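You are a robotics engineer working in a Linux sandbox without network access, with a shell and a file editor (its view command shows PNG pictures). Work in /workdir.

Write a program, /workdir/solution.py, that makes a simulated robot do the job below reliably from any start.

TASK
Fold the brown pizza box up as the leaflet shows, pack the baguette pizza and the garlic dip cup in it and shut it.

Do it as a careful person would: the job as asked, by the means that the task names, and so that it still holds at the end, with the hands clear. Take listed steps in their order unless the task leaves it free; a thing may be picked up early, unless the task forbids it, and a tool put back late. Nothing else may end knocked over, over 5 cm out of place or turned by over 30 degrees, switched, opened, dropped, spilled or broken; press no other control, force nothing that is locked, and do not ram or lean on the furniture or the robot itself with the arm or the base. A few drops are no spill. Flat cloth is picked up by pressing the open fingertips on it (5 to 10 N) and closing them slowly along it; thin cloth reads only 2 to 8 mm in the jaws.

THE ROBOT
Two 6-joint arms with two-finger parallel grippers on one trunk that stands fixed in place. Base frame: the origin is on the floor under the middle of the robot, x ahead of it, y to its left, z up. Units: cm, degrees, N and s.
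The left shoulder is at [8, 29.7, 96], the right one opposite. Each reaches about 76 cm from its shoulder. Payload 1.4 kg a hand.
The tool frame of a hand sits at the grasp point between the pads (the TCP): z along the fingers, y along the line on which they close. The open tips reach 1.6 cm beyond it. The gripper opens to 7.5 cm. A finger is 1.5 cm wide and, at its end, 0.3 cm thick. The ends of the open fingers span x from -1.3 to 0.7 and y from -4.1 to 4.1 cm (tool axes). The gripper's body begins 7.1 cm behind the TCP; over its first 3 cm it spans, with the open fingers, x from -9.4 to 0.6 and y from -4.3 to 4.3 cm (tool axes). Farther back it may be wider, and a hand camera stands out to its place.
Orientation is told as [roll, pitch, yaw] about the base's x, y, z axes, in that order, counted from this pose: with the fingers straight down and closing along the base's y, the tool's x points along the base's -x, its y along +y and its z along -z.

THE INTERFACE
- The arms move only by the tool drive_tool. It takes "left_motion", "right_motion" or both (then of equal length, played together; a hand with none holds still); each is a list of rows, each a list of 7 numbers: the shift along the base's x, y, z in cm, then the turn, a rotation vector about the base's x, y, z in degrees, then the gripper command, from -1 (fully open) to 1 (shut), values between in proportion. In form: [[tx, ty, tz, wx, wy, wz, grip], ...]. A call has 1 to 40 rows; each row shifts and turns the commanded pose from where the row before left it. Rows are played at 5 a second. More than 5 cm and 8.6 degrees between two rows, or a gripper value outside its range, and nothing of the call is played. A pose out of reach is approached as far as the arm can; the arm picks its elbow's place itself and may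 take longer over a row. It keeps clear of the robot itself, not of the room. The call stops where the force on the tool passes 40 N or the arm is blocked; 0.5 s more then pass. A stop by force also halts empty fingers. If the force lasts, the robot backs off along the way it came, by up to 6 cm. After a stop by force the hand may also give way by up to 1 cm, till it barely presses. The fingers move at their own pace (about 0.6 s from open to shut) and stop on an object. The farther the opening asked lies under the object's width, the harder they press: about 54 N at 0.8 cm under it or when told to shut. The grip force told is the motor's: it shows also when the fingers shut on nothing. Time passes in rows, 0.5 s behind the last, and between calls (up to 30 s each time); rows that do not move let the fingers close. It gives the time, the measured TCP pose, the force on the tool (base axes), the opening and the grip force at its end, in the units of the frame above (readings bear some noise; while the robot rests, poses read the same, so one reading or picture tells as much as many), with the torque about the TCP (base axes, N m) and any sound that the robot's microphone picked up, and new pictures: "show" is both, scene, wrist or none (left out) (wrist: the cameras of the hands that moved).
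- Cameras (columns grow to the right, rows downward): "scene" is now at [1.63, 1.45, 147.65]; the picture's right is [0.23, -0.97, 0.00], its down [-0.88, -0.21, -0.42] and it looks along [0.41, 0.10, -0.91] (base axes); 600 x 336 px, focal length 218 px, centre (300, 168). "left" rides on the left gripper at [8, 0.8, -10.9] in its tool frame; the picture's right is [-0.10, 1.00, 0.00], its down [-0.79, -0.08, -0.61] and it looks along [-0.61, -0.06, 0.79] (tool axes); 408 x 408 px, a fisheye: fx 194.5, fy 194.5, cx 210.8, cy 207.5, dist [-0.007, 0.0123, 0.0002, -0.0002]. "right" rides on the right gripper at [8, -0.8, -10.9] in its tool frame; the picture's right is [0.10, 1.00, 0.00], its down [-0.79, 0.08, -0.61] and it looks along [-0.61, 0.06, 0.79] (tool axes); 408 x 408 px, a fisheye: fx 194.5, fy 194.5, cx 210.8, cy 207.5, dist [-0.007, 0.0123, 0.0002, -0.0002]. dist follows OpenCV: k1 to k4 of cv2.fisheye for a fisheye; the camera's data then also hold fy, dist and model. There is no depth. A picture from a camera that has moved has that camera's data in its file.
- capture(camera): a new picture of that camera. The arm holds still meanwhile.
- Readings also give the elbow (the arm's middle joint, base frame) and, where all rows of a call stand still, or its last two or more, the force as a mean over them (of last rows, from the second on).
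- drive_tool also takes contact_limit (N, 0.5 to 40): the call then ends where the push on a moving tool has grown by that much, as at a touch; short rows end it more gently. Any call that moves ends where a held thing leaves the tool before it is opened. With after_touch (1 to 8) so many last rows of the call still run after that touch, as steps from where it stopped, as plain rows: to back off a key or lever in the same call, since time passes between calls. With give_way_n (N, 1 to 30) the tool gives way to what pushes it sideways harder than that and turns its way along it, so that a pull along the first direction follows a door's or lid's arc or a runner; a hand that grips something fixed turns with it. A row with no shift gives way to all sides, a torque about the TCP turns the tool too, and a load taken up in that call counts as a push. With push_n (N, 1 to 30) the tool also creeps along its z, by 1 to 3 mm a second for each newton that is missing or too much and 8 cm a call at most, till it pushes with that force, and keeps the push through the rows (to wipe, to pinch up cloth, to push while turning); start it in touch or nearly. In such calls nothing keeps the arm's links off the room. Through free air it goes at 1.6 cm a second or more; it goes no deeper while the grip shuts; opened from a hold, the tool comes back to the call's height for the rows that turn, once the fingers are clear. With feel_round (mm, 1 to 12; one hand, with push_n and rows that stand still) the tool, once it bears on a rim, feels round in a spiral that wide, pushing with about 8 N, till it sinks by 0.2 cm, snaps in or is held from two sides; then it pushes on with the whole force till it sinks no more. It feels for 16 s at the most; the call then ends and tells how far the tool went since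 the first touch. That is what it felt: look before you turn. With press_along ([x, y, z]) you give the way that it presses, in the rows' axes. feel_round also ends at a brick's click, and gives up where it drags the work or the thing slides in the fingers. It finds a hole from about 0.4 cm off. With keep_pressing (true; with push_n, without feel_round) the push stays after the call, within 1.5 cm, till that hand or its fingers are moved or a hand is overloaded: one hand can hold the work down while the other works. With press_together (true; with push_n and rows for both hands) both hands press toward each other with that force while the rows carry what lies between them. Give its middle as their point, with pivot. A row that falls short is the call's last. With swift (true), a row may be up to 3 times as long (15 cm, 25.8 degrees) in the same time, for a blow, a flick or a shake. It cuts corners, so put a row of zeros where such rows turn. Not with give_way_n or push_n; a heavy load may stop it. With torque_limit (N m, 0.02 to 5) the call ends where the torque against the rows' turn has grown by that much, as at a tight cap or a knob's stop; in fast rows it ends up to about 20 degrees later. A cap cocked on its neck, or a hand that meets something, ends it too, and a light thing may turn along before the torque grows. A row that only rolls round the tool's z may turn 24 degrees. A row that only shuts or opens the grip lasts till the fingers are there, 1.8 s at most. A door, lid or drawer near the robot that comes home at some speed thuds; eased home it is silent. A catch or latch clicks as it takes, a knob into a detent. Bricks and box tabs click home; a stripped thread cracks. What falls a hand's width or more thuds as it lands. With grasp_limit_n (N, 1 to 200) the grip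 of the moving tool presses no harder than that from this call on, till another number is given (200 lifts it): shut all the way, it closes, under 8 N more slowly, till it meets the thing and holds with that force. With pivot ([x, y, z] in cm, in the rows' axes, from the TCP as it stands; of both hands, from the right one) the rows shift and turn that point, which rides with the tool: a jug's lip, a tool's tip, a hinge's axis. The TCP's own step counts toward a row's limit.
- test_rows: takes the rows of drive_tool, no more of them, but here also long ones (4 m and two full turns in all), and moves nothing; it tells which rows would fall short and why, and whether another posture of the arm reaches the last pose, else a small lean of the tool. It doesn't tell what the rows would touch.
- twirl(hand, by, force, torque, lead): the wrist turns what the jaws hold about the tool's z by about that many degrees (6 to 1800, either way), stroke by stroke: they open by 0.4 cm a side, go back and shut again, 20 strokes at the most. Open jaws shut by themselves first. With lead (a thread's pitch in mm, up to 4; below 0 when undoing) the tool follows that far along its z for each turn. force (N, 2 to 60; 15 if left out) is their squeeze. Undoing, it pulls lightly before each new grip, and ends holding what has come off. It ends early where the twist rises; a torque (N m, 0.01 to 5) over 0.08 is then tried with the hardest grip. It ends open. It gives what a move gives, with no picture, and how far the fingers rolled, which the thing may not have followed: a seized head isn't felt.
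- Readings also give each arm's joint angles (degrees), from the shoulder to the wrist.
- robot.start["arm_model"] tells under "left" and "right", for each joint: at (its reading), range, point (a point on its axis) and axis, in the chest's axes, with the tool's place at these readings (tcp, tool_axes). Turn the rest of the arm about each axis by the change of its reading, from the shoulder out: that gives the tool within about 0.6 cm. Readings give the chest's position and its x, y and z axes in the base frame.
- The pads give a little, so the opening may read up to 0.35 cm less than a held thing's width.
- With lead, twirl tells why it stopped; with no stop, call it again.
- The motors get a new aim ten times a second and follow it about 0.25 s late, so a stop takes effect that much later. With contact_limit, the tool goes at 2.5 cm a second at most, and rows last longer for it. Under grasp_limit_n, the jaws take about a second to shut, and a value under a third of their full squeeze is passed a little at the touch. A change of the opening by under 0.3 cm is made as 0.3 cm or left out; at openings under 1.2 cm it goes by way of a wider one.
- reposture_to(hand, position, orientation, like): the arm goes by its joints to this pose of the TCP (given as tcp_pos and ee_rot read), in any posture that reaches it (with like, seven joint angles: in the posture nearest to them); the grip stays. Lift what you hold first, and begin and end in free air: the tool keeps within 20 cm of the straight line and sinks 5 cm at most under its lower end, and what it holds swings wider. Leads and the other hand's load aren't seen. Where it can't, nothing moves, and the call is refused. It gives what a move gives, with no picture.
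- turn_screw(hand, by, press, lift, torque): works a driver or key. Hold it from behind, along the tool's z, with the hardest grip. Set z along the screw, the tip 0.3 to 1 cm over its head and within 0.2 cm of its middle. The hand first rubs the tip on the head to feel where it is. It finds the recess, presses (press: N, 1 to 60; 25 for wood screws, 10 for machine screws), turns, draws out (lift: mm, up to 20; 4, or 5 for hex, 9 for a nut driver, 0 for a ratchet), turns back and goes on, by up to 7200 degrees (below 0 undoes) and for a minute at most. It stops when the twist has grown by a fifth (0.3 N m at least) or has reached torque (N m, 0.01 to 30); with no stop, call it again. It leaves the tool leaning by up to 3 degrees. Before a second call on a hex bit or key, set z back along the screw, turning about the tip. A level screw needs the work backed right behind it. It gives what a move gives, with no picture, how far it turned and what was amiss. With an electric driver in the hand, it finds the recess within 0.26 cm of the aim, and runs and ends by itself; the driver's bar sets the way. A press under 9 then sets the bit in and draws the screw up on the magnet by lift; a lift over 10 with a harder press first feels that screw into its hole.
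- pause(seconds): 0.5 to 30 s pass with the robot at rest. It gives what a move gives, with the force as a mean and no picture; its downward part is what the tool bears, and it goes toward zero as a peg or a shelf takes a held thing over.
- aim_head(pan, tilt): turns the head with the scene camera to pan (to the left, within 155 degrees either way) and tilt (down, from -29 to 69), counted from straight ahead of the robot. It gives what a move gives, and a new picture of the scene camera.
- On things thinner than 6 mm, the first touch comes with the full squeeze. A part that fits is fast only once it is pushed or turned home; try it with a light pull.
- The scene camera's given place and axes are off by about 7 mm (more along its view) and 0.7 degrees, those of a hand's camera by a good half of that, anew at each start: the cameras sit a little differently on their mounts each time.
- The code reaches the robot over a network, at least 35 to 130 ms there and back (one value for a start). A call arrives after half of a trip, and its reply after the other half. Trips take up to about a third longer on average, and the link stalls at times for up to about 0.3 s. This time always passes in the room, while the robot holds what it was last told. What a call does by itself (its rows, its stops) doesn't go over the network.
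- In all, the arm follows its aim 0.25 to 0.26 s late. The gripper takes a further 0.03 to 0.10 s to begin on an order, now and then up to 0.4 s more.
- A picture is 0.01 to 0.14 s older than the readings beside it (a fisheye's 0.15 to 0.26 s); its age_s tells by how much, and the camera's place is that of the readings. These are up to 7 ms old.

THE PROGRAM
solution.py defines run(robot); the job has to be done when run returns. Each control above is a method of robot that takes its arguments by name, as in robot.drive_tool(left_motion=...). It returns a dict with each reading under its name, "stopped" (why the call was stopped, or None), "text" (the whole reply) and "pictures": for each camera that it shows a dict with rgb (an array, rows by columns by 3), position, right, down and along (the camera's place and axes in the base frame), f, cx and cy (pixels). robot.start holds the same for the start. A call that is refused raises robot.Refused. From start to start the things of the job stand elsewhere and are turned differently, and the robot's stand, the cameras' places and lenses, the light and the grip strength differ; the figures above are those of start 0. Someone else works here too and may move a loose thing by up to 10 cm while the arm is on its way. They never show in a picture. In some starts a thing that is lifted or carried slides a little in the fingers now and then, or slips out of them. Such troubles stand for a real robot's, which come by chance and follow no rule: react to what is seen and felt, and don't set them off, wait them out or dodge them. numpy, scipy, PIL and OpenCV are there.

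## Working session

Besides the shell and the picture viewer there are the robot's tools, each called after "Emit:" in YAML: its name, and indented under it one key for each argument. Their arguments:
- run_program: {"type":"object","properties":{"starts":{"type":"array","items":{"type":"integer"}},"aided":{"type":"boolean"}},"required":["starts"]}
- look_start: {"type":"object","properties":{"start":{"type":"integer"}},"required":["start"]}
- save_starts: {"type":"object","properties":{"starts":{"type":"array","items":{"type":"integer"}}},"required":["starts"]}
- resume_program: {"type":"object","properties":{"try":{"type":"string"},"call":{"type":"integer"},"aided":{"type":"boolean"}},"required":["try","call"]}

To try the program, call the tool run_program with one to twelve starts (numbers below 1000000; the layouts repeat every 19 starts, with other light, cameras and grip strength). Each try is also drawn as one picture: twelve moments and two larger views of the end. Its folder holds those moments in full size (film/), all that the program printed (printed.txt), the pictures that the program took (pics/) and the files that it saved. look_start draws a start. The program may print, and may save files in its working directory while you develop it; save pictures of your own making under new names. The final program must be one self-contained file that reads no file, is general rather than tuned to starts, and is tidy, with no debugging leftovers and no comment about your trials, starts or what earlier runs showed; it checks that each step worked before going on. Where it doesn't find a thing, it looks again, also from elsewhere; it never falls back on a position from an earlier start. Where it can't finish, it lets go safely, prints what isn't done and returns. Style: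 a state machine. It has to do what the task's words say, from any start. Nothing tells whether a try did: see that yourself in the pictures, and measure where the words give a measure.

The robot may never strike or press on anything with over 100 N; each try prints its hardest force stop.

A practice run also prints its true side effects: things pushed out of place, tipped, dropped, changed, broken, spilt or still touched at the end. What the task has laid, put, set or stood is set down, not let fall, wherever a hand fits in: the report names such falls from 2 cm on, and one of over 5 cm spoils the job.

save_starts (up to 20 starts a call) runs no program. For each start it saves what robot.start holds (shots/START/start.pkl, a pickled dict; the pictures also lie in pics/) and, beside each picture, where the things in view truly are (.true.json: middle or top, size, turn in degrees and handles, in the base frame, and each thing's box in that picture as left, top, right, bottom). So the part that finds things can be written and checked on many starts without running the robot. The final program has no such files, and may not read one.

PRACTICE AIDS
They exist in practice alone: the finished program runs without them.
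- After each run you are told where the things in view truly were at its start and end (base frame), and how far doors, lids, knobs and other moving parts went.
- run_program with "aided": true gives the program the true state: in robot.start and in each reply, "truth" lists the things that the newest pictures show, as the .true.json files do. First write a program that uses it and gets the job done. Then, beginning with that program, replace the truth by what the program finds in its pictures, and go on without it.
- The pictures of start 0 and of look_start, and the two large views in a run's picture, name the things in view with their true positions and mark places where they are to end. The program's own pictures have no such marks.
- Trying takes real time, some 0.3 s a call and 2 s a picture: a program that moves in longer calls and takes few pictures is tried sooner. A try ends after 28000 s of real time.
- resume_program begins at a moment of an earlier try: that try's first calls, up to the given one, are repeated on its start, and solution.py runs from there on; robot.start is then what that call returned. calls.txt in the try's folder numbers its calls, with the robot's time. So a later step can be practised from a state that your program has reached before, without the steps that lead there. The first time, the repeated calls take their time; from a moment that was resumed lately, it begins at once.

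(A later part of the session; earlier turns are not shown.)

```bash
cd /workdir && sed -n 283,310p src/m_work.py && cat src/p_job.py src/j_lid.py src/h_ears.py src/i_front.py
```

```text
            if arrived and (not packing or self.sees_box(hand) and self.near_enough(box, scene.box, 1.25)):
                break
        seen = self.see_food(hand, name, held=True)  # it may have slid along the fingers
        if seen is not None and apart(held, seen)[0] < 4:
            carry.grasp = inverse(seen) @ body.pose(hand)
        body.move(hand, carry.at(carry.end, lift=held[2, 3] - carry.end[2, 3]), carry.setting(), speed=.8, wait=2)
        body.move(hand, *carry.leaving(), wait=1)
        scene.food[name] = carry.end
        self.see_food(hand, name)

    def check_held(self, hand, name):
        if self.body.squeeze(hand) < .6 or self.body.width(hand) > FOOD[name].width + .3:
            self.body.move(hand, Goal(width=OPEN), wait=4)
            del self.scene.food[name]
            raise Setback('the %s is not in the fingers' % name)

    # Leaving off

    def withdraw(self):
        """Lifts both hands off the work and takes them out of the way."""
        self.let_go()
        for hand in HANDS:
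            pose = self.body.pose(hand)
            if pose[2, 3] < self.scene.table + 10:
                self.body.move(hand, Goal(lifted(pose, self.scene.table + 10 - pose[2, 3])), wait=2)
        for hand in HANDS * 2:  # one may be in the other's way at first
            with suppress(Setback):
                self.mover.park(hand)


# ---------------------------------------------------------------- the job

HOME = np.array([40., 15, 2])  # x, y and yaw of the box where both arms reach all its folds
HEAD_VIEWS = ((10, 58), (-10, 55), (28, 52))
STEPS = ('survey', 'make_room', 'raise_sides', 'fold_ears', 'roll_front', 'crease_lid', 'raise_back', 'pack', 'shut')
FRONT_RESTS = [dict(zip(FRONT, angles)) for angles in ((52, 55, 42), (52, 53, 64), (90, 74, 106), (22, 22, 12))]
LID_RESTS = [dict(zip(LID, angles)) for angles in ((15, 3), (36, 3), (45, 25), (45, 48), (58, 58), (80, 60), (88, 75))]
SHUT = 172.  # a lid that rests this far down has its flap behind the front wall
MOST_SETBACKS = 7  # in one step


class Job(Folder):
    """The state machine. Each state does what is still missing of its step, checks it, and names the next state."""

    def work(self, state=STEPS[0]):
        setbacks = Counter()
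        while state != 'done':
            if state in STEPS:
                self.step = state
            try:
                state = getattr(self, state)()
            except (Setback, self.body.robot.Refused) as trouble:
                print('%s: %s' % (self.step, trouble))
                setbacks[self.step] += 1
                if setbacks[self.step] > MOST_SETBACKS:
                    break
                state = 'recover'
        self.withdraw()
        print('The box is folded, packed and shut.' if state == 'done' else 'Not done: ' + ', '.join(STEPS[STEPS.index(self.step):]))

    def find_box(self):
        """Clears the view and finds the box, whose loose folds may have sprung elsewhere, and the food."""
        self.withdraw()
        self.sight.box_may_move(1, 3)
        guesses = FRONT_RESTS if self.step == 'roll_front' else LID_RESTS if self.step in STEPS[-3:] else ()
        for pan, tilt in HEAD_VIEWS:
            self.body.aim_head(pan, tilt)
            shot = self.sight.shoot('scene')
            if self.sight.reconsider(shot, guesses):
                self.spot_food(shot)
                return shot
        raise Setback('the box is not in sight')

    def recover(self):
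        self.find_box()
        return self.step

    def survey(self):
        map_bench(self.sight, self.find_box())
        for hand, v in zip(HANDS, (10, -2)):
            for azimuth, slant, yaw in ((0, 10, 0), (45, 25, 50), (-45, 25, -50), (180, 15, 0)):
                sights = [(slanted(azimuth, slant), 0)] + [(slanted(a, s), .2 + s / 200) for a in (-40, 0, 40) for s in (20, 40)]
                if self.view([hand], place(self.scene.box, [0, v, 0]), 28, sights, (yaw - 25, yaw, yaw + 25)):
                    self.look(hand)
            self.mover.park(hand)
        shot = self.look('scene')
        if shot is None:
            raise Setback('the box is not in sight')
        self.spot_food(shot)
        map_bench(self.sight, shot)
        return 'make_room'

    def make_room(self):
        for name in set(FOOD) - set(self.scene.food):
            self.find_closely(name)
        stations = Layout(self.scene).stations(HOME)
        if not stations:
            raise Setback('there is no room to work in')
        self.slide(stations[0])
        return 'raise_sides'

    def raise_sides(self):
        for name in ('side+', 'side-'):
            self.crease(name, 84.5, 152)
        return 'fold_ears'

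    def fold_ears(self):
        for ear in EARS:
            self.sweep_ear(ear, *((70, 143) if ear[0] == 'f' else (76, 150)))
        for name in ('side+', 'side-'):
            self.straighten(name)
        return 'roll_front'

    def roll_front(self):
        if self.front_raised:
            self.find_front()
        if self.scene.angles['front'] < Roll.RAISED:
            self.crease('inner', 13, 60)
        self.roll_over()
        self.press_tabs()
        self.let_go()
        self.sight.lock(**dict(zip(FRONT + ('side+', 'side-'), (89.4, 86, 93, 89.5, 89.5, 89, 89))))
        return 'crease_lid'

    def crease_lid(self):
        for name in ('wing+', 'wing-'):
            self.crease(name, 86, 154)
        self.crease('flap', 61, 122)
        return 'raise_back'

    def raise_back(self):
        self.lift_lid()
        return 'pack'

    def pack(self):
        for _ in range(7):
            self.find_box()
            for name in FOOD:
                self.find_closely(name)
                if not self.inside(name):
                    self.scene.packed.discard(name)
                    self.bring(name, self.berths(name))
                    break
                self.scene.packed.add(name)
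            else:
                return 'shut'
        raise Setback('the food does not lie well in the box')

    def shut(self):
        for _ in range(4):
            if self.scene.opened() < SHUT:
                self.inspect('lid', 'back', within=2.5)
                self.shut_lid()
                self.find_box()
            if self.scene.opened() >= SHUT:
                return 'done'
        raise Setback('the lid does not stay shut')


def run(robot):
    Job(robot).work()



# ---------------------------------------------------------------- the lid

def lid_point(opened, along, off):
    """A point of the lid as (v, z), with the back wall and lid bent by `opened` in all; `off` counts inwards."""
    back = min(opened - np.clip(opened / 5, 0, 14), 90)
    hinge = np.array([9.55 + 4.32 * cos(back), CARD / 2 + 4.32 * sin(back)])
    return hinge + along * np.array([cos(opened), sin(opened)]) + off * np.array([-sin(opened), cos(opened)])


class LidLift:
    """Takes the flat lid by its flap and bends it up far enough to get behind it."""

    def __init__(self, scene, top, roll, flip):
        self.box, self.flap, self.top, self.roll, self.flip = scene.box, scene.angles['flap'], top, roll, flip
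        self.rest = .45 * (top - 25)

    def goal(self, opened, width, back_off=0.):
        R = grip_axes(self.box[:3, 1], 90 - self.flap - opened * .85, self.roll, self.flip)
        tip = place(self.box, [0, *lid_point(opened, 18.13 + cos(self.flap), sin(self.flap))])
        return Goal(frame(R, tip - (TIP + back_off) * R[:, 2]), width)

    def hover(self):
        return self.goal(0, 4., 4)

    def lifting(self):
        return [self.goal(opened, 0.) for opened in np.linspace(0, self.top, 10)[1:]]

    def lowering(self):
        return [self.goal(opened, 0.) for opened in np.linspace(self.top, self.rest, 7)[1:]]

    def leaving(self):
        return [self.goal(self.rest, 4.)] * 3 + [self.goal(self.rest, 4., 4)]

    def outline(self):
        return [self.hover(), *self.lifting()[::-3]]


class LidPush:
    """Shut fingers push the lid from behind, `u` off its middle; the hand's roll changes on the way."""
    ALONG, LOWEST = 13., 14.  # where it is pushed, and the least angle at which the fingers get behind it
    ROLLS = [((first, last), abs(first) / 120 + abs(last) / 70) for first in (-15, -28, -42) for last in (0, -12, -24)]

    def __init__(self, scene, end, u, rolls, flip):
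        self.box, self.end, self.u, self.rolls, self.flip = scene.box, end, u, rolls, flip
        self.first = max(scene.opened(), self.LOWEST)

    def goal(self, opened, push=0., aside=0., lift=0.):
        lean = np.interp(opened, [20, 60, 100, 160], [55, 52, 42, 26])
        v, z = lid_point(opened, np.interp(opened, [60, 160], [15.3, self.ALONG]), -np.interp(opened + lean, [70, 110], [2.6, .3]))
        R = grip_axes(self.box[:3, 1], lean, np.interp(opened, [45, 120], self.rolls), self.flip)
        return tip_goal(R, place(self.box, [self.u, v + aside, max(z, .6) + lift]), push * self.box[:3, :3] @ [0, -sin(opened), cos(opened)])

    def hover(self):
        return self.goal(self.first, aside=5, lift=2)

    def pushing(self):
        steps = int((self.end - self.first) / 6) + 3
        return [self.goal(self.first, aside=4)] + [self.goal(opened, 1.5) for opened in np.linspace(self.first, self.end, steps)]

    def leaving(self, rest):
        return [self.goal(opened) for opened in np.linspace(self.end - 6, rest, 6)] + [self.goal(rest, aside=5)]

    def outline(self):
        return [self.goal(self.first, aside=4), *[self.goal(opened) for opened in np.linspace(self.end, 60, 4)]]


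class LidShut(LidPush):
    """Pushes the lid until it is ajar. The rear fingertip then keeps it down, while the front one
    reaches over its edge, bends the flap in and leads it behind the front wall.
    """
    LOWEST, AJAR, ENTERED = 24., 160., 173.
    LED = -7.8  # the v at which the fingertip leads the flap down

    def __init__(self, scene, u, rolls, flip):
        super().__init__(scene, self.AJAR, u, rolls, flip)

    def straddle(self, opened, front, pull=0., press=1.5, lift=0.):
        """The rear fingertip on the lid and the front one at (v, z) = `front`."""
        rear = lid_point(opened, self.ALONG, -.3)
        span = front - rear
        R = grip_axes(self.box[:3, 1], atan(span[1], -span[0]), self.rolls[1], self.flip)
        middle, at = (place(self.box, [self.u, *point]) + lift * Z for point in (rear + span / 2, rear))
        return Goal(frame(R, middle - TIP * R[:, 2]), np.linalg.norm(span), pull * self.box[:3, 1] - press * Z, at)

    def reaching(self):
        along = [self.straddle(self.AJAR, lid_point(self.AJAR, self.ALONG + width, -.3 - .1 * width)) for width in np.arange(.8, 7.3, .8)]
        return along + [self.straddle(self.AJAR, lid_point(self.AJAR, 20.15, depth)) for depth in (0, 1, 1.9)]

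    def leading(self, opened):
        return np.array([self.LED, lid_point(opened, 18.13, 0)[1] - 2])

    def bending(self):
        first, last = lid_point(self.AJAR, 20.15, 1.9), self.leading(165)
        return [self.straddle(self.AJAR + 5 * t, first + t * (last - first), 2.5 * t) for t in np.linspace(0, 1, 7)[1:]]

    def entering(self):
        return [self.straddle(opened, self.leading(opened), 2.5) for opened in np.linspace(165, self.ENTERED, 5)[1:]]

    def pressing(self, press=10., lift=0.):
        return self.straddle(180, np.array([-9.9, 5.9]), 0, press, lift)

    def closing(self):
        return [self.straddle(174, np.array([-8.6, 5.3]), 1.5), self.straddle(175, np.array([-9.5, 5.8])), self.pressing(3), self.pressing()]

    def outline(self):
        return super().outline() + [self.reaching()[-1], self.entering()[-1], self.pressing()]


# ---------------------------------------------------------------- the ears


def free_axes(towards, leans):
    """Tool axes for shut fingers, leaning towards each of some level directions, with a cost for the lean."""
    for direction in towards:
        for lean in leans:
            for yaw in range(0, 360, 30):
                yield turn(cross(Z, direction), lean) @ grip_axes(turn(Z, yaw) @ Y), lean / 100


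def blend(R0, R1, t):
    return Rotation.from_rotvec(np.clip(t, 0, 1) * Rotation.from_matrix(R1 @ R0.T).as_rotvec()).as_matrix() @ R0


class EarSweep:
    """Shut fingertips take an ear round its crease, turning from the axes R0 to R1 on the way.

    At first they must push low and far out, or the soft side tips inwards and the ear digs into the card.
    """

    def __init__(self, scene, ear, end, R0, R1):
        s, e = (1 if ear[-1] == '+' else -1), (1 if ear[0] == 'b' else -1)
        side = scene.box @ panel_frames(scene.angles)['side' + ear[-1]]
        self.root = place(side, [10.2 * s, 9.22 * e, CARD / 2])
        self.along, self.inward, self.up = e * side[:3, 1], side[:3, 2], s * side[:3, 0]
        self.length = 4.87 if e > 0 else 5.45
        self.first = min(scene.angles[ear], 70 if scene.angles[ear] > 55 else 0)
        self.end, self.R0, self.R1 = end, R0, R1

    def touch(self, bend):
        """Axes, fingertip and push at this bend, and the height of the touch over its distance from the crease."""
        R = blend(self.R0, self.R1, (bend - 85) / 50)
        ray, normal = cos(bend) * self.along + sin(bend) * self.inward, cos(bend) * self.inward - sin(bend) * self.along
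        radius = self.length - np.interp(bend, [80, 140], [1.3, 1.8])
        points = SHUT_FINGERS @ R.T @ np.array([ray, self.up, normal]).T + [radius, 0, 0]
        points = points[(points[:, 1] < 2.9) & (points[:, 0] < self.length)]
        out, height, stand_off = points[np.argmax(points[:, 2] - .03 * points[:, 1])]
        return R, self.root + radius * ray - (stand_off + CARD / 2) * normal, normal, (height + 1) / max(out, .5)

    def tipping(self):
        return np.mean([self.touch(bend)[3] for bend in (10, 35, 60, 85)])

    def goal(self, bend, clear=0., lift=0., push=0.):
        R, tip, normal, _ = self.touch(bend)
        return tip_goal(R, tip - clear * normal + lift * Z, push * normal)

    def hover(self):
        return self.goal(self.first, 1.2, 4.5)

    def starting(self):
        return [self.hover(), self.goal(self.first, 1.2)] + [self.goal(bend, push=2) for bend in np.linspace(self.first, 85, 7)[1:]]

    def ending(self):
        return [self.goal(bend, push=2) for bend in np.linspace(85, self.end, 5)[1:]]

    def leaving(self):
        return [self.goal(self.end - 30), self.goal(self.end - 65, .5), self.goal(self.end - 65, .5, 5)]

    def outline(self):
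        return [self.goal(self.first, 1.2), self.goal(85, push=2)] + (self.ending()[::-2] if self.end > 85 else [])


# ---------------------------------------------------------------- the front wall

class Roll:
    """One hand raises the front wall and rolls the inner wall over it.

    Shut fingers slip under the inner wall's lifted edge and sweep it up. The jaws then open, so
    that one finger backs the front wall while the other turns the inner wall down against it.
    """
    RAISED = 16.  # from this angle on, a finger gets behind the front wall itself
    HELD = .7  # the opening to ask for that holds the doubled wall lightly

    def __init__(self, scene, u, roll):
        self.box, self.u, self.roll = scene.box, u, roll
        self.front, self.over = scene.angles['front'], max(scene.angles['top'] + scene.angles['inner'], 38)
        self.flat = self.front < self.RAISED

    def goal(self, tip, lean, width=0., force=(0, 0), opening=None):
        """The inner fingertip at (v, z) = `tip`, the hand leaning outwards."""
        R = grip_axes(self.box[:3, 1], -lean, self.roll)
        at = place(self.box, [self.u, *tip])
        return Goal(frame(R, at - R[:, 1] * width / 2 - TIP * R[:, 2]), width if opening is None else opening,
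                    self.box[:3, :3] @ [0, *force], at)

    @staticmethod
    def on_inner_wall(front, over, off, radius=2.2):
        """A point `off` outside the inner wall, and the way to push there."""
        top = min(.78 * over, 90)
        point = np.array([-9.55, CARD / 2])
        for length, bend in ((4.32, front), (.68, front + top), (radius, front + over)):
            point = point + length * np.array([-cos(bend), sin(bend)])
        push = np.array([sin(front + over), cos(front + over)])
        return point - off * push, push

    def turned(self, pose, width):
        """How far the inner wall is turned over if the inner fingertip rests on it."""
        tip, overs = place(inverse(self.box) @ pose, [0, width / 2, TIP])[1:], np.arange(10., 185, 2)
        behind = [(tip - point) @ push for point, push in (self.on_inner_wall(91, over, .25) for over in overs)]
        return overs[np.argmin(np.abs(behind))]

    def backing(self, front, clear=0., push=0.):
        """The outer fingertip is `clear` off the front wall, and the inner one over the inner wall."""
        ray, normal = np.array([-cos(front), sin(front)]), np.array([sin(front), cos(front)])
        return self.goal([-9.55, CARD / 2] + 3 * ray - (clear + CARD / 2) * normal + 6 * cos(45), 45, 6., push * normal)

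    def hover(self):
        return self.goal((-20.2, 7), 45) if self.flat else Goal(lifted(self.backing(90, 6).pose, 3), 6.)

    def landing(self):
        if self.flat:
            return [self.goal((-20.2, 1.3), 45), self.goal((-19.8, .3), 45), self.goal((-17.7, .3), 45, force=(2, 0))]
        return [Goal(frame(np.eye(3), -away * self.box[:3, 1]) @ self.backing(self.front, .3).pose, 6.) for away in (3, 0)]

    def raising(self):
        if not self.flat:
            return [self.backing(front, push=5) for front in np.linspace(self.front, 91, 6)]
        goals = []
        for front in np.linspace(5, 90, 9):
            tip, push = self.on_inner_wall(front, self.over, .3 + max(0, 45 - front) / 40, np.interp(front, [5, 50], [2.8, 2.6]))
            goals.append(self.goal(tip, 45, np.interp(front, [25, 70], [0, 4.8]), 4 * push))
        return goals

    def turning(self, over, force):
        lean = np.interp(over, [45, 90, 135, 160], [44, 26, 6, 0])
        tip, push = self.on_inner_wall(91, over, .25, 2.9)
        width = max((tip[0] + 9.85) / cos(lean), np.interp(over, [45, 70, 100], [4.8, 4.4, 0]))
        held = np.clip((over - 70) / 30, 0, 1)
        return self.goal(tip, lean, width, (force * push[0] * (1 - held) + 3 * held, force * push[1]), width - .6 * (over > 125))

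    def straddling(self):
        """The fingertips are near the floor: only from there can they push tabs on that scrape along it."""
        return self.goal((-6.7, .9), 0, 3.1, (2, -11))

    def pinching(self, press=0., opening=0.):
        """The jaws hold the doubled wall low down."""
        width = max(opening, .98)
        return self.goal((-9.21 + width / 2, .8), 0, width, (0, -press), opening)

    def leaving(self):
        """The jaws open wide, or an unlocked wall would spring open and wedge between them."""
        return [self.pinching(0, self.HELD)] + [self.goal((-8.2, 1.6), 0, width) for width in (2, 4, 6, OPEN, OPEN)] + [self.goal((-7.5, 9), 0, OPEN)]

    def outline(self):
        return [self.hover(), self.landing()[-1], self.raising()[-1], *[self.turning(over, 14) for over in (60, 100, 140)], self.straddling(), self.pinching(10)]


class RidgePress(Press):
    """The middle of the shut fingertips bears on the inner corner of the doubled wall's top."""

    def __init__(self, box, R, u, shift, force):
        super().__init__(box, R, (u, -8.9 + shift, 4.9), -force * Z)
        self.edge = np.zeros(3)

    def hover(self):
        return tip_goal(self.R, place(self.box, self.spot) - 3.5 * self.R[:, 2])
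```

```bash
cd /workdir && cat src/c_box.py src/f_moves.py
```

```text
# ---------------------------------------------------------------- the box and the bench

CARD = .3
NOTHING = np.zeros((0, 4))
Panel = namedtuple('Panel', 'parent crease axis outline')


def _mirrored(points):
    return [(-u, v) for u, v in points[::-1]]


def _whole(half):
    return half + _mirrored(half)


def _cut_pattern():
    """Each panel with its parent, a point on its crease, the axis of its fold and its outline in the flat blank."""
    panels = {
        'base': Panel(None, None, None, _whole([(9.05, -9.55), (9.05, 9.55)])),
        'front': Panel('base', (0, -9.55), (-1, 0), _whole([(9.05, -13.87), (9.05, -9.55)])),
        'top': Panel('front', (0, -13.87), (-1, 0), _whole([(8.7, -14.55), (8.7, -13.87)])),
        'inner': Panel('top', (0, -14.55), (-1, 0), _whole(
            [(3.3, -18.53), (3.6, -18.83), (6.4, -18.83), (6.7, -18.53), (8.4, -18.53), (8.7, -14.55)])),
        'back': Panel('base', (0, 9.55), (1, 0), _whole([(9.05, 9.55), (9.05, 13.87)])),
        'lid': Panel('back', (0, 13.87), (1, 0), _whole([(8.58, 13.87), (8.58, 32.)])),
        'flap': Panel('lid', (0, 32.), (1, 0), _whole([(7.95, 32.), (6.85, 35.35)]))}
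    for s, tag in ((1, '+'), (-1, '-')):
        put = list if s > 0 else _mirrored
        panels['side' + tag] = Panel('base', (9.05 * s, 0), (0, -s), put(
            [(9.05, -9.22), (13.35, -9.22), (13.35, 9.22), (9.05, 9.22)]))
        panels['fear' + tag] = Panel('side' + tag, (0, -9.22), (-1, 0), put(
            [(9.33, -14.67), (12.1, -14.67), (13.08, -12.7), (13.08, -9.22), (9.33, -9.22)]))
        panels['bear' + tag] = Panel('side' + tag, (0, 9.22), (1, 0), put(
            [(9.33, 9.22), (13.08, 9.22), (13.08, 12.2), (12.1, 14.09), (9.33, 14.09)]))
        panels['wing' + tag] = Panel('lid', (8.58 * s, 0), (0, -s), put(
            [(8.58, 14.4), (9.8, 15.05), (10.8, 16.2), (11.93, 18.25), (11.93, 29.85), (8.58, 31.2)]))
    return panels


PANELS = _cut_pattern()
HINGES = [name for name in PANELS if name != 'base']
EARS = ('fear+', 'fear-', 'bear+', 'bear-')
FRONT = ('front', 'top', 'inner', 'fear+', 'fear-')
LID = ('back', 'lid', 'flap', 'wing+', 'wing-')


def panel_frames(angles):
    """For each panel the move from the flat blank to its folded place, in the box's frame."""
    frames = {'base': np.eye(4)}
    for name in HINGES:
        panel = PANELS[name]
        R, at = turn([*panel.axis, 0], angles[name]), np.array([*panel.crease, CARD / 2])
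        frames[name] = frames[panel.parent] @ frame(R, at - R @ at)
    return frames


def _along_rim(outline, pitch, margin):
    """Points along a panel's outline, each with the outward direction."""
    rim = np.array(outline, float)
    for a, b in zip(rim, np.roll(rim, -1, 0)):
        length, along = np.linalg.norm(b - a), unit(b - a)
        outward = np.array([along[1], -along[0]])
        outward *= -1 if cv2.pointPolygonTest(np.float32(rim), tuple((a + b) / 2 + .05 * outward), False) > 0 else 1
        for t in np.arange(margin, length - margin, pitch):
            yield a + t * along, outward


def _scatter(outline, pitch=1.2):
    """Points over a panel's mid-plane and along its rim."""
    points = [point for point, _ in _along_rim(outline, pitch, 0)]
    (u0, v0), (u1, v1) = np.min(outline, 0), np.max(outline, 0)
    points += [(u, v) for u in np.arange(u0, u1, pitch) for v in np.arange(v0, v1, pitch)
               if cv2.pointPolygonTest(np.float32(outline), (u, v), True) > .4]
    return np.c_[points, np.full(len(points), CARD / 2)]


def _panel_map():
    """The flat blank drawn at 20 cells a cm; each cell holds its panel's number."""
    cells = np.full((1600, 1600), -1, np.int32)
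    for k, panel in enumerate(PANELS.values()):
        cv2.fillPoly(cells, [np.int32(np.round(np.array(panel.outline) * 20 + 800))], k)
    return cells


SCATTER = {name: _scatter(panel.outline) for name, panel in PANELS.items()}
PANEL_MAP = _panel_map()


def panel_at(points):
    cells = np.clip(np.round(points[..., :2] * 20 + 800), 0, 1599).astype(int)
    return PANEL_MAP[cells[..., 1], cells[..., 0]]


def over_floor(box, pose):
    return abs((inverse(box) @ pose)[:2, 3]).max() < 9


class Scene:
    """What is known of the bench and the things on it."""

    def __init__(self):
        self.table = 74.
        self.box = None
        self.angles = dict.fromkeys(HINGES, 0.)
        self.front_edge = self.right_edge = None
        self.clutter = NOTHING
        self.food, self.packed = {}, set()

    def loose(self):
        return [name for name in sorted(self.food) if name not in self.packed]

    def within_edges(self, points):
        """How far these points lie within the table's edges."""
        return (np.atleast_2d(points)[:, :2] - [self.front_edge, self.right_edge]).min()

    def opened(self):
        """How far the back wall and the lid are bent together; shut, it is 180."""
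        return self.angles['back'] + self.angles['lid']

    def box_points(self, without=()):
        frames = panel_frames(self.angles)
        return np.vstack([place(frames[name], SCATTER[name]) for name in PANELS if name not in without])

    def box_balls(self, without=()):
        """Spheres over the parts of the box that stand off the table."""
        points = self.box_points(without)
        points = points[points[:, 2] > .7]
        return np.c_[place(self.box, points), np.full(len(points), CARD / 2)]

    def lid_balls(self, *openings):
        """Spheres over the lid as it stands when opened by each of these angles."""
        points = np.vstack([place(frames[name], SCATTER[name][::2]) for opened in openings for name in LID[1:]
                            for frames in [panel_frames({**self.angles, 'back': min(opened, 90), 'lid': max(opened - 90, 0)})]])
        return np.c_[place(self.box, points), np.full(len(points), .3)]

    def food_balls(self, without=()):
        return np.vstack([NOTHING] + [np.c_[place(pose, FOOD[name].balls[:, :3]), FOOD[name].balls[:, 3]]
                                      for name, pose in self.food.items() if name not in without])

    def obstacles(self, without=()):
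        return np.vstack([self.box_balls(without), self.food_balls(without), self.clutter])


Food = namedtuple('Food', 'length width height grip squeeze coloured balls')
FOOD = {'baguette': Food(15., 5.2, 2.6, 4.3, 3., (1.9, 2.6), np.array([(x, y, 1.3, 1.5) for x in np.linspace(-6, 6, 9) for y in (-1.2, 1.2)])),
        'cup': Food(5.4, 5.4, 2.9, 4.8, 5., (2.8, 2.9), np.array([(1.4 * cos(a), 1.4 * sin(a), 1.8, 1.5) for a in range(0, 360, 60)]))}


# ---------------------------------------------------------------- moving about

class Setback(Exception):
    """A step did not go as planned; the state machine looks again and retries."""


Option = namedtuple('Option', 'hand move cost')  # a move starts from hover(); outline() has goals that stand for all of it


def grip_axes(closing, lean=0., roll=0., flip=1):
    """Tool axes with the fingers down and closing along the level direction `closing`.

    The hand then rolls about that direction and leans towards it; `flip` picks the camera's side.
    """
    along = unit(np.asarray(closing, float))
    aside = cross(Z, along)
    return turn(aside, lean) @ turn(along, roll) @ np.array([flip * aside, flip * along, -Z]).T


def lifted(pose, height):
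    return frame(pose[:3, :3], pose[:3, 3] + height * Z)


def between(A, B, t):
    step = t * step_between(A, B)
    return frame(Rotation.from_rotvec(step[3:], degrees=True).as_matrix() @ A[:3, :3], A[:3, 3] + step[:3])


def hand_at(goal):
    balls = hand_balls(goal.width)
    return np.c_[place(goal.pose, balls[:, :3]), balls[:, 3]]


def taken_by(hand, goal):
    return np.vstack(arm_balls(hand, joints_of(hand, goal.pose), goal.width))


def swept(option):
    """Spheres over all that the arm takes up during a move."""
    return np.vstack([taken_by(option.hand, goal) for goal in option.move.outline()])


class Viewpoint:
    """The open hand's camera looks along `sight` at a target, just beyond the fingertips."""

    def __init__(self, target, distance, sight, yaw):
        R = turn(cross(-Z, sight) + 1e-6 * X, np.degrees(np.arccos(-sight[2]))) @ turn(Z, yaw) @ FINGERS_DOWN @ turn(Y, 10)
        self.pose = frame(R, target - distance * sight - R @ CAMERA_AT)

    def outline(self):
        return [Goal(self.pose, OPEN)]


class Mover:
    """Judges poses and takes a hand through free air."""
    PARKED = {'left': np.array([50., -10, 100, 70, 0, 0]), 'right': np.array([-50., -10, 100, 70, 0, 0])}
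    PACE = np.array([3, 3, 4, 6, 6, 8])  # joint steps of a route
    ARCHES = ((0, 0, 0), (0, 0, 3), (0, 0, 6), (5, 0, 4), (0, 5, 3), (0, 0, 10), (0, 9, 5), (8, 0, 10), (-8, 0, 10), (0, 14, 8),
              (0, 0, 15), (-6, 10, 14), (0, 0, 20), (-12, 0, 20), (-6, 0, 26))  # ahead, to the arm's own side and up

    def __init__(self, body, scene):
        self.body, self.scene = body, scene
        self.busy = set()

    def clearance(self, hand, q, width, obstacles):
        """Free space round the arm; the fingers may come down to the table."""
        balls = np.vstack(arm_balls(hand, q, width))
        bulky = balls[balls[:, 3] > 1]
        return min(gap(balls, obstacles), (bulky[:, 2] - bulky[:, 3]).min() - self.scene.table)

    def ease(self, hand, goals, obstacles, enough=-np.inf, snug=NOTHING):
        """How well the arm can do these goals: above 0 it can, and 1 is with room to spare.

        The fingers may come close to what is `snug`.
        """
        arm, worst = self.body.arms[hand], 1.
        for goal in goals:
            free = arm.command(goal.pose)
            loaded = free if goal.force is None else arm.command(goal.pose, goal.force, goal.at)
            worst = min(worst, (leeway(free) - 1) / 12, (leeway(loaded) - 1) / 12, (23 - abs(loaded - free).max()) / 3)
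            if worst > enough:
                q = joints_of(hand, goal.pose)
                worst = min(worst, (self.clearance(hand, q, goal.width, obstacles) - .3) / 1.5,
                            4 * gap(arm_balls(hand, q, goal.width)[0], snug),
                            body_gap(hand, free, goal.width) / 1.5, body_gap(hand, loaded, goal.width) / 1.5)
            if worst <= enough:
                break
        return worst

    def choose(self, options, obstacles, snug=NOTHING, least=0.):
        """The option with the most ease less its cost, or None where none can be done."""
        best, best_score = None, -np.inf
        taken = np.vstack([obstacles] + [self.body.balls(hand) + [0, 0, 0, 1] for hand in self.busy])
        for option in sorted(options, key=lambda option: option.cost):
            if 1 - option.cost <= best_score:
                break
            ease = self.ease(option.hand, option.move.outline(), taken, max(best_score + option.cost, least), snug)
            if ease > least and ease - option.cost > best_score:
                best, best_score = option, ease - option.cost
        return best

    def way(self, hand, pose):
        """How many steps the arm is from a pose."""
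        return abs((joints_of(hand, pose) - joints_of(hand, self.body.aim[hand])) / self.PACE).max()

    def _arches(self, hand, start, end):
        """Routes of joint angles from start to end, the lowest first."""
        for out, aside, rise in self.ARCHES:
            corners = [start]
            for q in (start, end) if rise else ():
                high = joints_of(hand, frame(np.eye(3), [out, aside * np.sign(SHOULDER[hand][1]), rise]) @ links_of(hand, q).tool)
                high[2], high[3] = max(high[2], FORE_BEND + 12), np.clip(high[3], -85, 85)
                corners.append(high)
            corners.append(end)
            yield [a + (b - a) * t for a, b in zip(corners, corners[1:])
                   for t in np.linspace(0, 1, int((abs(b - a) / self.PACE).max()) + 2)[1:]]

    def _route(self, hand, start, end, width, obstacles, wary):
        """The poses of the lowest arch that is clear. It may be as tight as its ends only near them, if that can be had."""
        @cache
        def margins(q):
            pose = links_of(hand, q).tool
            return pose, np.array([self.clearance(hand, q, width, obstacles), pose[2, 3] - self.scene.table,
                                   body_gap(hand, self.body.arms[hand].command(pose), width)])

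        def clear(q, room, growth):
            pose, has = margins(q)
            near_ends = [tight - .3 + growth * np.linalg.norm((pose - at)[:3, 3]) for at, tight in map(margins, (tuple(start), tuple(end)))]
            return (has >= np.min([(room, 6, .5 + wary), *near_ends], 0)).all()

        routes = [[tuple(q) for q in route] for route in self._arches(hand, start, end)]
        for room, growth in ((3, .4), (3, .1), (3, 0), (2, 0), (1.3, 0)):
            for route in routes:
                if all(clear(q, room, growth) for q in route):
                    return [margins(q)[0] for q in route]
        return None

    def travel(self, hand, pose, width=None, may_shoo=True):
        """Takes the hand through free air to a pose, moving the other arm aside if it is idle and in the way."""
        body, end = self.body, joints_of(hand, pose)
        may_shoo = may_shoo and other(hand) not in self.busy
        for attempt in range(4):
            obstacles = np.vstack([self.scene.obstacles(), body.balls(other(hand))])
            span = max(body.width(hand), width or 0)
            route = None
            if gap(np.vstack(arm_balls(hand, end, span)), body.balls(other(hand))) > (5 if may_shoo else .3):
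                route = self._route(hand, body.joints(hand), end, span, obstacles, attempt)
            if route is None and may_shoo:
                self.park(other(hand))
                may_shoo = False
                continue
            if route is None:
                raise Setback('no free way for the %s hand' % hand)
            if body.move(hand, *[Goal(step, width) for step in route], speed=4.5, spin=8.4, wait=2) and not body.strayed(hand):
                return
        raise Setback('the %s hand does not get to its place' % hand)

    def make_way(self, option):
        """Parks the other arm if it is idle and near to what this move takes up."""
        idle = other(option.hand)
        if idle not in self.busy and gap(swept(option), self.body.balls(idle)) < 5:
            self.park(idle)

    def park(self, hand):
        pose = links_of(hand, self.PARKED[hand]).tool
        if self.way(hand, pose) > 2:
            self.travel(hand, pose, may_shoo=False)


# ---------------------------------------------------------------- holding and sliding the box

def tip_goal(R, tip, force=None, width=0.):
    return Goal(frame(R, tip - TIP * R[:, 2]), width, force, tip)


class Press:
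    """The lowest edge of the shut fingertips bears with a force on a spot of the box."""

    def __init__(self, box, R, spot, force):
        self.box, self.R, self.spot, self.force = box, R, spot, force
        end = SHUT_FINGERS[:8] @ R.T
        self.edge = end[end[:, 2] < end[:, 2].min() + .15].mean(0)

    def goal(self, lift=0., force=None):
        return tip_goal(self.R, place(self.box, self.spot) - self.edge + lift * Z, force)

    def hover(self):
        return self.goal(6)

    def landing(self):
        return [self.goal(1), self.goal(), self.goal(force=self.force)]

    def leaving(self):
        return [self.goal(), self.hover()]

    def outline(self):
        return [self.hover(), self.landing()[-1]]


class Slide:
    """Both open fingertips press on the box's floor and draw it over the table.

    They can turn it only while it glides, so a short way with much turn is lengthened by loops.
    """
    PRESS, DRAG, LOOP = 17., .35, 1.5

    def __init__(self, start, end, spot, yaw, roll, spread):
        self.spread, self.grip = spread, frame(grip_axes(turn(Z, yaw) @ Y, 0, roll), [*spot, CARD])
        shift, spin = apart(start, end)
        self.loops = min(int(np.ceil(max(.6 * spin - shift - 1.5, 0) / 9)), 3)
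        lag = np.clip(step_between(start, end)[5], -3, 3)
        self.start, self.end = start @ self.grip, end @ self.grip @ frame(turn(self.grip[2, :3], lag), 0 * Z)

    def tips(self, t):
        phase = 360 * self.loops * t
        return frame(np.eye(3), self.LOOP * np.array([1 - cos(phase), sin(phase), 0])) @ between(self.start, self.end, t)

    def goal(self, t, press=0., drag=0., lift=0.):
        tips, way = lifted(self.tips(t), lift), (self.tips(t + .005) - self.tips(t - .005))[:3, 3] * 100
        return tip_goal(tips[:3, :3], tips[:3, 3], press * (drag * way / max(np.linalg.norm(way), 1) - Z), self.spread)

    def box_at(self, t):
        return self.tips(t) @ inverse(self.grip)

    def hover(self):
        return self.goal(0, lift=6.5)

    def landing(self):
        return [self.goal(0, lift=1), self.goal(0), self.goal(0, self.PRESS)]

    def drawing(self):
        return [self.goal(t, self.PRESS, self.DRAG) for t in np.linspace(0, 1, 9 + 12 * self.loops)]

    def leaving(self):
        return [self.goal(1, self.PRESS / 2), self.goal(1), self.goal(1, lift=6.5)]

    def outline(self):
        return [self.hover(), *self.drawing()[::4], self.leaving()[-1]]
```

```bash
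cd /workdir && cat src/d_sight.py
```

```text
# ---------------------------------------------------------------- pictures

def blur(image, sigma):
    return cv2.GaussianBlur(image, (0, 0), sigma)


def sample(image, pixels, outside=0.):
    return map_coordinates(image, [pixels[..., 1], pixels[..., 0]], order=1, cval=outside)


class View:
    """A picture with its lens, and the maps in which card and edges are looked for."""

    def __init__(self, camera, picture):
        self.camera, self.lens = camera, picture
        axes = np.array([picture['right'], picture['down'], picture['along']]).T
        self.given = frame(Rotation.from_matrix(axes).as_matrix(), picture['position'])
        colour = np.log(blur(np.float32(picture['rgb']), .6) + 6)
        rows, columns = np.indices(colour.shape[:2])
        self.light = np.log(np.exp(colour).mean(-1))
        if camera == 'scene':
            grey, dark, self.inside = colour.reshape(-1, 3), np.median(self.light) - .6, rows >= 0
        else:
            grey = colour[335:395, 180:240].reshape(-1, 3)  # the gripper's housing
            dark, self.inside = np.median(grey.mean(1)) + .35, np.hypot(columns - 204, rows - 204) < 212
        self.tint = colour - colour[..., 1:2] - np.median(grey - grey[:, 1:2], 0)
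        self.card = np.clip((self.tint[..., 0] - self.tint[..., 2] - .06) / .34, 0, 1)
        self.clear = np.float32(self.inside & ((self.light > dark) | (self.card > .7)))
        self.busy = np.sqrt(blur(sum(g ** 2 for g in np.gradient(self.light)), 1.2))

    def project(self, camera, points):
        lens, seen = self.lens, place(inverse(camera), points)
        if 'dist' in lens:
            off = np.hypot(seen[..., 0], seen[..., 1]) + 1e-9
            angle = np.arctan2(off, seen[..., 2])
            scale = angle * np.polyval([*lens['dist'][::-1], 1], np.minimum(angle, 1.6) ** 2) / off
        else:
            scale = 1 / np.maximum(seen[..., 2], 1e-3)
        return seen[..., :2] * scale[..., None] * [lens['f'], lens.get('fy', lens['f'])] + [lens['cx'], lens['cy']]

    def fingertip(self, near):
        """The point of the dark finger that ends near this pixel, if it stands out."""
        corner = np.round(near).astype(int) - 18
        patch = cv2.resize(np.exp(self.light[corner[1]:corner[1] + 37, corner[0]:corner[0] + 37]), None, fx=4, fy=4)
        dark, bright = np.percentile(patch[-20:], 5), np.percentile(patch[:50], 20)
        if bright < 1.7 * dark:
            return None
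        parts = cv2.connectedComponents(np.uint8(patch < (dark + bright) / 2))[1]
        rows, columns = np.nonzero(parts == np.bincount(parts[-20:][parts[-20:] > 0]).argmax())
        if rows.min() < 4:
            return None
        return corner + (np.array([columns[rows < rows.min() + 8].mean(), rows.min()]) + .5) / 4 - .5


def behind(balls, eye, points, margin):
    """Tells which of the points the spheres hide from the eye."""
    rays, centres = points - eye, balls[:, :3] - eye
    depth = unit(rays) @ centres.T
    off = np.sqrt(np.maximum((centres ** 2).sum(1) - depth ** 2, 0))
    return ((depth > 3) & (depth < np.linalg.norm(rays, axis=1)[:, None] + 1) & (off < balls[:, 3] + margin)).any(1)


class Edges:
    """The edges of the folded box that an eye can see: against the background (`outer`), or raised rims over card."""
    _rim = [(k, *point, *outward) for k, panel in enumerate(PANELS.values())
            for point, outward in _along_rim(panel.outline, .5, .35)]
    PANEL = np.array(_rim)[:, 0].astype(int)
    POINT, OUTWARD = np.insert(np.array(_rim)[:, 1:3], 2, CARD / 2, 1), np.insert(np.array(_rim)[:, 3:], 2, 0, 1)
    CUT = panel_at(POINT + .15 * OUTWARD) < 0

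    def __init__(self, frames, eye):
        """All in the box's frame; `frames` holds the panels' frames in their order."""
        axes = frames[self.PANEL, :3, :3]
        middle, outward, face = self.placed(frames, self.PANEL, self.POINT), np.einsum('nij,nj->ni', axes, self.OUTWARD), axes[:, :, 2]
        ray = unit(middle - eye)
        aside = unit(np.cross(np.cross(face, outward), ray))
        aside *= np.where((aside * outward).sum(1) < 0, -1, 1)[:, None]
        hits = self._hits(frames, eye, middle + .1 * aside)
        hits[self.PANEL, np.arange(len(middle))] = np.inf
        seen = (1 - hits.min(0)) * np.linalg.norm(middle - eye, axis=1) < .35
        covered = [np.isfinite(self._hits(frames, eye, middle + step * aside)).any(0) for step in (.4, 1.)]
        outer, facing = ~covered[0] & ~covered[1], (ray * outward).sum(1) < 0
        keep = seen & (outer | covered[0] & self.CUT & (middle[:, 2] > .8) & (abs((ray * face).sum(1)) > .15))
        rise = np.sign((aside * face).sum(1)) * np.where(facing, np.where(outer, .08, 0), CARD / 2)
        self.panel, self.local, self.outer = self.PANEL[keep], (self.POINT + rise[:, None] * Z)[keep], outer[keep]
        self.along, self.aside = np.cross(face, outward)[keep], aside[keep]
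        self.points = self.placed(frames, self.panel, self.local)

    @staticmethod
    def placed(frames, panel, local):
        return np.einsum('nij,nj->ni', frames[panel, :3, :3], local) + frames[panel, :3, 3]

    @staticmethod
    def _hits(frames, eye, targets):
        """For each panel and target, the share of the way at which the ray meets that panel."""
        start = np.einsum('kji,kj->ki', frames[:, :3, :3], eye - frames[:, :3, 3])[:, None]
        rays = (targets - eye) @ frames[:, :3, :3]
        hits = np.full(rays.shape[:2], np.inf)
        for level in (.03, CARD - .03):
            share = (level - start[..., 2]) / (rays[..., 2] + 1e-9)
            met = (panel_at(start + share[..., None] * rays) == np.arange(len(frames))[:, None]) & (share > 0)
            hits = np.where(met, np.minimum(hits, share), hits)
        return hits


Shot = namedtuple('Shot', 'view read load width hiding')


class Sight:
    """A Kalman filter over the box's place, its folds and the errors of the arms and cameras, fed by pictures."""
    PLACE, FOLDS = slice(0, 4), slice(4, 18)
    OWN = {'left': slice(18, 43), 'right': slice(43, 68), 'scene': slice(68, 74)}
    FINGERTIP = np.array([.68, .19, TIP])  # as the camera sees it; y counts from the pad

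    def __init__(self, body, scene):
        self.body, self.scene = body, scene
        self.state = np.r_[44, 12, scene.table, 0, np.zeros(14), Arm.USUAL, Arm.USUAL, np.zeros(6)]
        self.doubt = np.diag(np.r_[30, 30, 2, 40, np.full(14, .3), Arm.SPREAD, Arm.SPREAD, .5, .5, .5, .5, .5, .9] ** 2)
        self.mounts = {hand: inverse(body.read_pose(hand)) @ View(hand, body.reading['pictures'][hand]).given for hand in HANDS}
        self.postures = {hand: body.joints(hand) for hand in HANDS}
        self.locked = set()
        self._publish()

    def _publish(self):
        for name in self.scene.packed & set(self.scene.food):
            self.scene.food[name] = self._box(self.state) @ inverse(self.scene.box) @ self.scene.food[name]
        self.scene.box, self.scene.table = self._box(self.state), self.state[2]
        self.scene.angles = dict(zip(HINGES, self.state[self.FOLDS]))
        for hand in HANDS:
            self.body.arms[hand].errors = self.state[self.OWN[hand]]

    @staticmethod
    def _box(state):
        return frame(turn(Z, state[3]), state[:3])

    def _frames(self, state):
        return np.array([*panel_frames(dict(zip(HINGES, state[self.FOLDS]))).values()])

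    def camera(self, shot, state=None):
        """Where the camera truly was."""
        name = shot.view.camera
        errors = (self.state if state is None else state)[self.OWN[name]]
        if name == 'scene':
            return shot.view.given @ nudge(errors)
        return self.body.arms[name].true_pose(shot.read, shot.load, errors) @ self.mounts[name] @ nudge(errors[Arm.CAMERA])

    def shoot(self, camera):
        body = self.body
        view = View(camera, body.robot.capture(camera=camera)['pictures'][camera])
        arms = np.vstack([body.balls(hand) + [0, 0, 0, .2 if hand == camera else 1] for hand in HANDS])
        if camera == 'scene':
            return Shot(view, None, None, None, arms)
        return Shot(view, view.given @ inverse(self.mounts[camera]), body.load(camera), body.width(camera), arms)

    # What the robot's own work changes

    def box_may_move(self, shift, spin, to=None):
        if to is not None:
            self.state[[0, 1, 3]] = *to[:2, 3], atan(to[1, 0], to[0, 0])
        self.doubt[[0, 1, 3], [0, 1, 3]] += np.square([shift, shift, spin])
        self._publish()

    def expect(self, spread, **angles):
        """These folds should now stand at these angles, each give or take `spread`."""
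        for name, angle in angles.items():
            k = self.FOLDS.start + HINGES.index(name)
            self.state[k], self.doubt[k], self.doubt[:, k] = angle, 0, 0
            self.doubt[k, k] = spread ** 2
        self._publish()

    def lock(self, **angles):
        """These folds are held at these angles for good."""
        self.locked |= set(angles)
        self.expect(.3, **angles)

    def may_bend(self, spread, **shares):
        """These folds may have moved together, each by its share of `spread`."""
        way = np.zeros(len(self.state))
        way[self.FOLDS] = [shares.get(name, 0) for name in HINGES]
        self.doubt += spread ** 2 * np.outer(way, way)

    def spread(self, *names):
        """The doubt that is left about the sum of these folds."""
        picked = [self.FOLDS.start + HINGES.index(name) for name in names]
        return np.sqrt(self.doubt[np.ix_(picked, picked)].sum())

    def telling(self, eye, name):
        """How well an eye at this place can read a fold's angle."""
        way = np.r_[np.zeros(4), np.array(HINGES) == name, np.zeros(len(self.state) - 18)]
        eye, marks = place(inverse(self.scene.box), eye), []
        for off in np.array([-1, 0, .7]) * min(self.spread(name), 15):
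            frames = self._frames(self.state + off * way)
            edges = Edges(frames, eye)
            moves = Edges.placed(self._frames(self.state + (off + 1) * way), edges.panel, edges.local) - edges.points
            shifts = (moves * edges.aside).sum(1) / np.linalg.norm(edges.points - eye, axis=1)
            face_on = abs((unit(edges.points - eye) * frames[edges.panel, :3, 2]).sum(1))
            marks.append(np.linalg.norm(shifts * np.where(edges.outer, 1, .4) * np.minimum(face_on / .25, 1)))
        return min(marks)

    # Fitting the box to a picture

    def _edges(self, shot, state):
        """The edges in view, with their pixels and their outward normals in the picture."""
        view, box = shot.view, self._box(state)
        camera = inverse(box) @ self.camera(shot, state)
        edges = Edges(self._frames(state), camera[:3, 3])
        pixels = view.project(camera, edges.points)
        along = unit(view.project(camera, edges.points + .1 * edges.along) - pixels)
        normals = along[:, ::-1] * [1, -1]
        normals *= np.sign(((view.project(camera, edges.points + .1 * edges.aside) - pixels) * normals).sum(1))[:, None]
        hiding = np.vstack([shot.hiding, self.scene.food_balls()])
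        keep = (sample(np.float32(view.inside), pixels) > .9) & ~behind(hiding, place(box, camera[:3, 3]), place(box, edges.points), .15)
        return edges.panel[keep], edges.local[keep], edges.outer[keep], pixels[keep], normals[keep]

    @staticmethod
    def _profile(view, outer, pixels, normals, steps):
        """How much of an edge there is at these steps along each normal, from 0 to about 1."""
        def at(image, shift):
            return sample(image, pixels[:, None] + normals[:, None] * (steps + shift)[:, None])
        step = .6 * (at(view.card, -1) - at(view.card, 1)) + .5 * (at(view.card, -3) - at(view.card, 3))
        ridge = np.tanh((at(view.busy, 0) - (at(view.busy, -5) + at(view.busy, 5)) / 2) / .06)
        return np.where(outer[:, None], step, ridge), np.minimum(at(view.clear, -3.5), at(view.clear, 3.5)) > .9

    def _agreement(self, shot, state, panels):
        panel, _, outer, pixels, normals = self._edges(shot, state)
        picked = np.isin(panel, panels)
        strength, clear = self._profile(shot.view, outer[picked], pixels[picked], normals[picked], np.arange(-1.5, 1.6, .75))
        return ((strength.max(1, initial=0) - .35) * clear.all(1)).sum()

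    def _scan(self, shot, state, doubt):
        """Tries the doubtful folds through their whole range; gives the state and the panels that were not made out."""
        unseen = []
        spreads, ways = np.linalg.eigh(doubt[self.FOLDS, self.FOLDS])
        doubtful = [(np.sqrt(s), w) for s, w in zip(spreads[::-1], ways.T[::-1]) if s > 3.5 ** 2]
        for spread, way in doubtful * (1 + (len(doubtful) > 1)):
            way = np.r_[np.zeros(4), way, np.zeros(len(state) - 18)]
            panels = np.flatnonzero(abs(self._frames(state + way) - self._frames(state)).max((1, 2)) > .03)
            done = (state - self.state) @ way
            steps = np.arange(-3 * spread, 3 * spread, 1.5 if len(panels) > 3 else 2.5)
            trials = [(step, state + (step - done) * way) for step in steps]
            trials = [(step, trial) for step, trial in trials if trial[self.FOLDS][abs(way[self.FOLDS]) > .3].min() > -25]
            scores = [self._agreement(shot, trial, panels) - (step / spread) ** 2 for step, trial in trials]
            unseen = [k for k in unseen if k not in panels]
            if max(scores) > 2.5:
                state = trials[np.argmax(scores)][1]
            else:
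                unseen += list(panels)
        return state, unseen

    def _tips(self, shot):
        """The fingertips in the tool's frame and in the picture."""
        if shot.view.camera == 'scene' or shot.width < OPEN - .2:
            return np.zeros((0, 3)), np.zeros((0, 2))
        mount = self.mounts[shot.view.camera]
        tips = [(self.FINGERTIP + Y * shot.width / 2) * [1, s, 1] for s in (-1, 1)]
        found = [(tip, shot.view.fingertip(shot.view.project(mount, tip))) for tip in tips]
        found = [pair for pair in found if pair[1] is not None]
        return np.reshape([tip for tip, _ in found], (-1, 3)), np.reshape([pixel for _, pixel in found], (-1, 2))

    def _refine(self, shot, state, doubt, skipped, rounds, widest):
        """Pulls the state to the nearest edges; gives it with its doubt and the count and share of edges that fit."""
        view, own = shot.view, self.OWN[shot.view.camera]
        tips, tip_pixels = self._tips(shot)
        free = np.r_[0:18, own.start:own.stop]
        for k in range(rounds):
            if k % 3 == 0:
                found = self._edges(shot, state)
                panel, local, outer, _, normals = (a[~np.isin(found[0], skipped)] for a in found)

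                def predict(x):
                    pixels = view.project(inverse(self._box(x)) @ self.camera(shot, x), Edges.placed(self._frames(x), panel, local))
                    seen = view.project(self.mounts[view.camera] @ nudge(x[own][Arm.CAMERA]), tips) if len(tips) else tip_pixels
                    return pixels, np.r_[(pixels * normals).sum(1), seen.ravel()]
                base = predict(state)[1]
                slopes = np.zeros((len(base), len(state)))
                slopes[:, free] = np.transpose([predict(state + step)[1] - base for step in .02 * np.eye(len(state))[free]]) / .02
                vague = 3 * np.sqrt(((slopes @ doubt) * slopes).sum(1))[:len(panel)]
            pixels, now = predict(state)
            reach = np.maximum(np.minimum(vague, widest) * .6 ** k, 2.5)
            steps = np.arange(-reach.max(initial=3) - 1, reach.max(initial=3) + 1.1, .25)
            strength, clear = self._profile(view, outer, pixels, normals, steps)
            strength *= clear & (abs(steps) < reach[:, None] + 1)
            best = steps[np.argmax(strength * np.exp(-.3 * (steps / reach[:, None]) ** 2), 1)]
            peak = np.where(abs(steps - best[:, None]) < 2, strength, 0)
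            top = peak.max(1, initial=0)
            share = np.maximum(peak - .75 * top[:, None], 0)
            misses = np.r_[share @ steps / (share.sum(1) + 1e-9), tip_pixels.ravel() - now[len(panel):]]
            trust = np.r_[(top > .35) * np.where(outer, 1 / 1.5 ** 2, 1 / 3 ** 2), np.full(tips.size // 3 * 2, 2.)]
            scale = np.r_[np.maximum(reach / 3, .8), np.full(tips.size // 3 * 2, max(8 * .6 ** k, 1.))]
            move = np.zeros(len(state))
            for _ in range(4):
                weights = trust / (1 + ((misses - slopes @ move) / scale) ** 2)
                after = np.linalg.inv(np.linalg.inv(doubt) + slopes.T @ (weights[:, None] * slopes))
                move = after @ (slopes.T @ (weights * misses) + np.linalg.solve(doubt, self.state - state))
            state = state + move
        fits = ((top > .35) & (abs(misses - slopes @ move)[:len(panel)] < 1.3))[outer]
        return state, (after + after.T) / 2, fits.sum(), fits.sum() / max(clear[outer][:, len(steps) // 2].sum(), 1)

    def _search(self, shot, span, spin):
        """The state with the box where its shape best matches the card in the picture."""
        view, state, camera = shot.view, self.state.copy(), self.camera(shot)
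        edges = Edges(self._frames(state), place(inverse(self._box(state)), camera[:3, 3]))
        around = (edges.points + 1.6 * edges.aside)[edges.outer][::3]
        points = np.vstack([(edges.points - 1.2 * edges.aside)[edges.outer][::3], self.scene.box_points()[::9], around])
        signs = np.r_[np.ones(len(points) - len(around)), -1.5 * np.ones(len(around))]
        image = blur((view.card - .5) * view.clear, 1)
        for reach, turns, pitch in ((span, spin, 1.5), (1.5, 4, .5)):
            shifts = np.mgrid[-reach:reach + .1:pitch, -reach:reach + .1:pitch, 0:1].reshape(3, -1).T + state[:3]
            yaws = state[3] + np.arange(-turns, turns + .1, 2.6 * pitch)
            scores = np.array([sample(image, view.project(camera, shifts[:, None] + points @ turn(Z, yaw).T)) @ signs for yaw in yaws])
            best = np.unravel_index(scores.argmax(), scores.shape)
            state[:4] = *shifts[best[1]], yaws[best[0]]
        return state

    def _fit(self, shot, state, doubt, widest):
        vague = np.sqrt(np.diag(doubt)[self.FOLDS]) > 3.5
        if vague.any():
            moved = abs(self._frames(state + np.r_[np.zeros(4), vague, np.zeros(len(state) - 18)]) - self._frames(state))
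            state = self._refine(shot, state, doubt, np.flatnonzero(moved.max((1, 2)) > 1e-6), 3, widest)[0]
        state, unseen = self._scan(shot, state, doubt)
        return self._refine(shot, state, doubt, unseen, 6, 7 if vague.any() else widest)

    def _forget_posture(self, shot):
        hand = shot.view.camera
        posture = joints_of(hand, shot.read)
        kept = np.exp(-np.linalg.norm(posture - self.postures[hand]) / 50 - .05)
        picked = np.arange(len(self.state))[self.OWN[hand]][Arm.PASSING]
        self.postures[hand] = posture
        self.state[picked] *= kept
        self.doubt[picked] *= kept
        self.doubt[:, picked] *= kept
        self.doubt[picked, picked] += (1 - kept ** 2) * Arm.SPREAD[Arm.PASSING] ** 2

    def reconsider(self, shot, guesses):
        """Looks for the box all over the bench, with its folds as they were or as in the guess that fits best."""
        state, doubt = self.state, self.doubt
        best = 0, state, doubt
        for guess in ({}, *guesses):
            self.state, self.doubt = state.copy(), doubt.copy()
            self.expect(4, **guess)
            score = self.observe(shot, 27, 40) and self._agreement(shot, self.state, range(len(PANELS)))
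            if score > 1.05 * best[0]:
                best = score, self.state, self.doubt
        score, self.state, self.doubt = best
        self._publish()
        return score > 0

    def observe(self, shot, span=12., spin=24.):
        """Updates the estimate from a picture; tells whether the box was made out in it."""
        if shot.view.camera in HANDS:
            self._forget_posture(shot)
        creeping = [abs(angle) > 5 and name not in self.locked for name, angle in self.scene.angles.items()]
        self.doubt[self.FOLDS, self.FOLDS] += np.diag(creeping) * .5 ** 2
        state, doubt, count, share = self._fit(shot, self.state, self.doubt, 14)
        if share < .75 and span:
            loose = self.doubt.copy()
            loose[[0, 1, 3], [0, 1, 3]] += 16, 16, 50
            again = self._fit(shot, self._search(shot, span, spin), loose, 14)
            if again[3] > share + .1 and again[2] > count:
                state, doubt, count, share = again
        self.last = count, share
        if count < 20 or share < .55:
            return False
        self.state, self.doubt = state, doubt
        self._publish()
        return True
```

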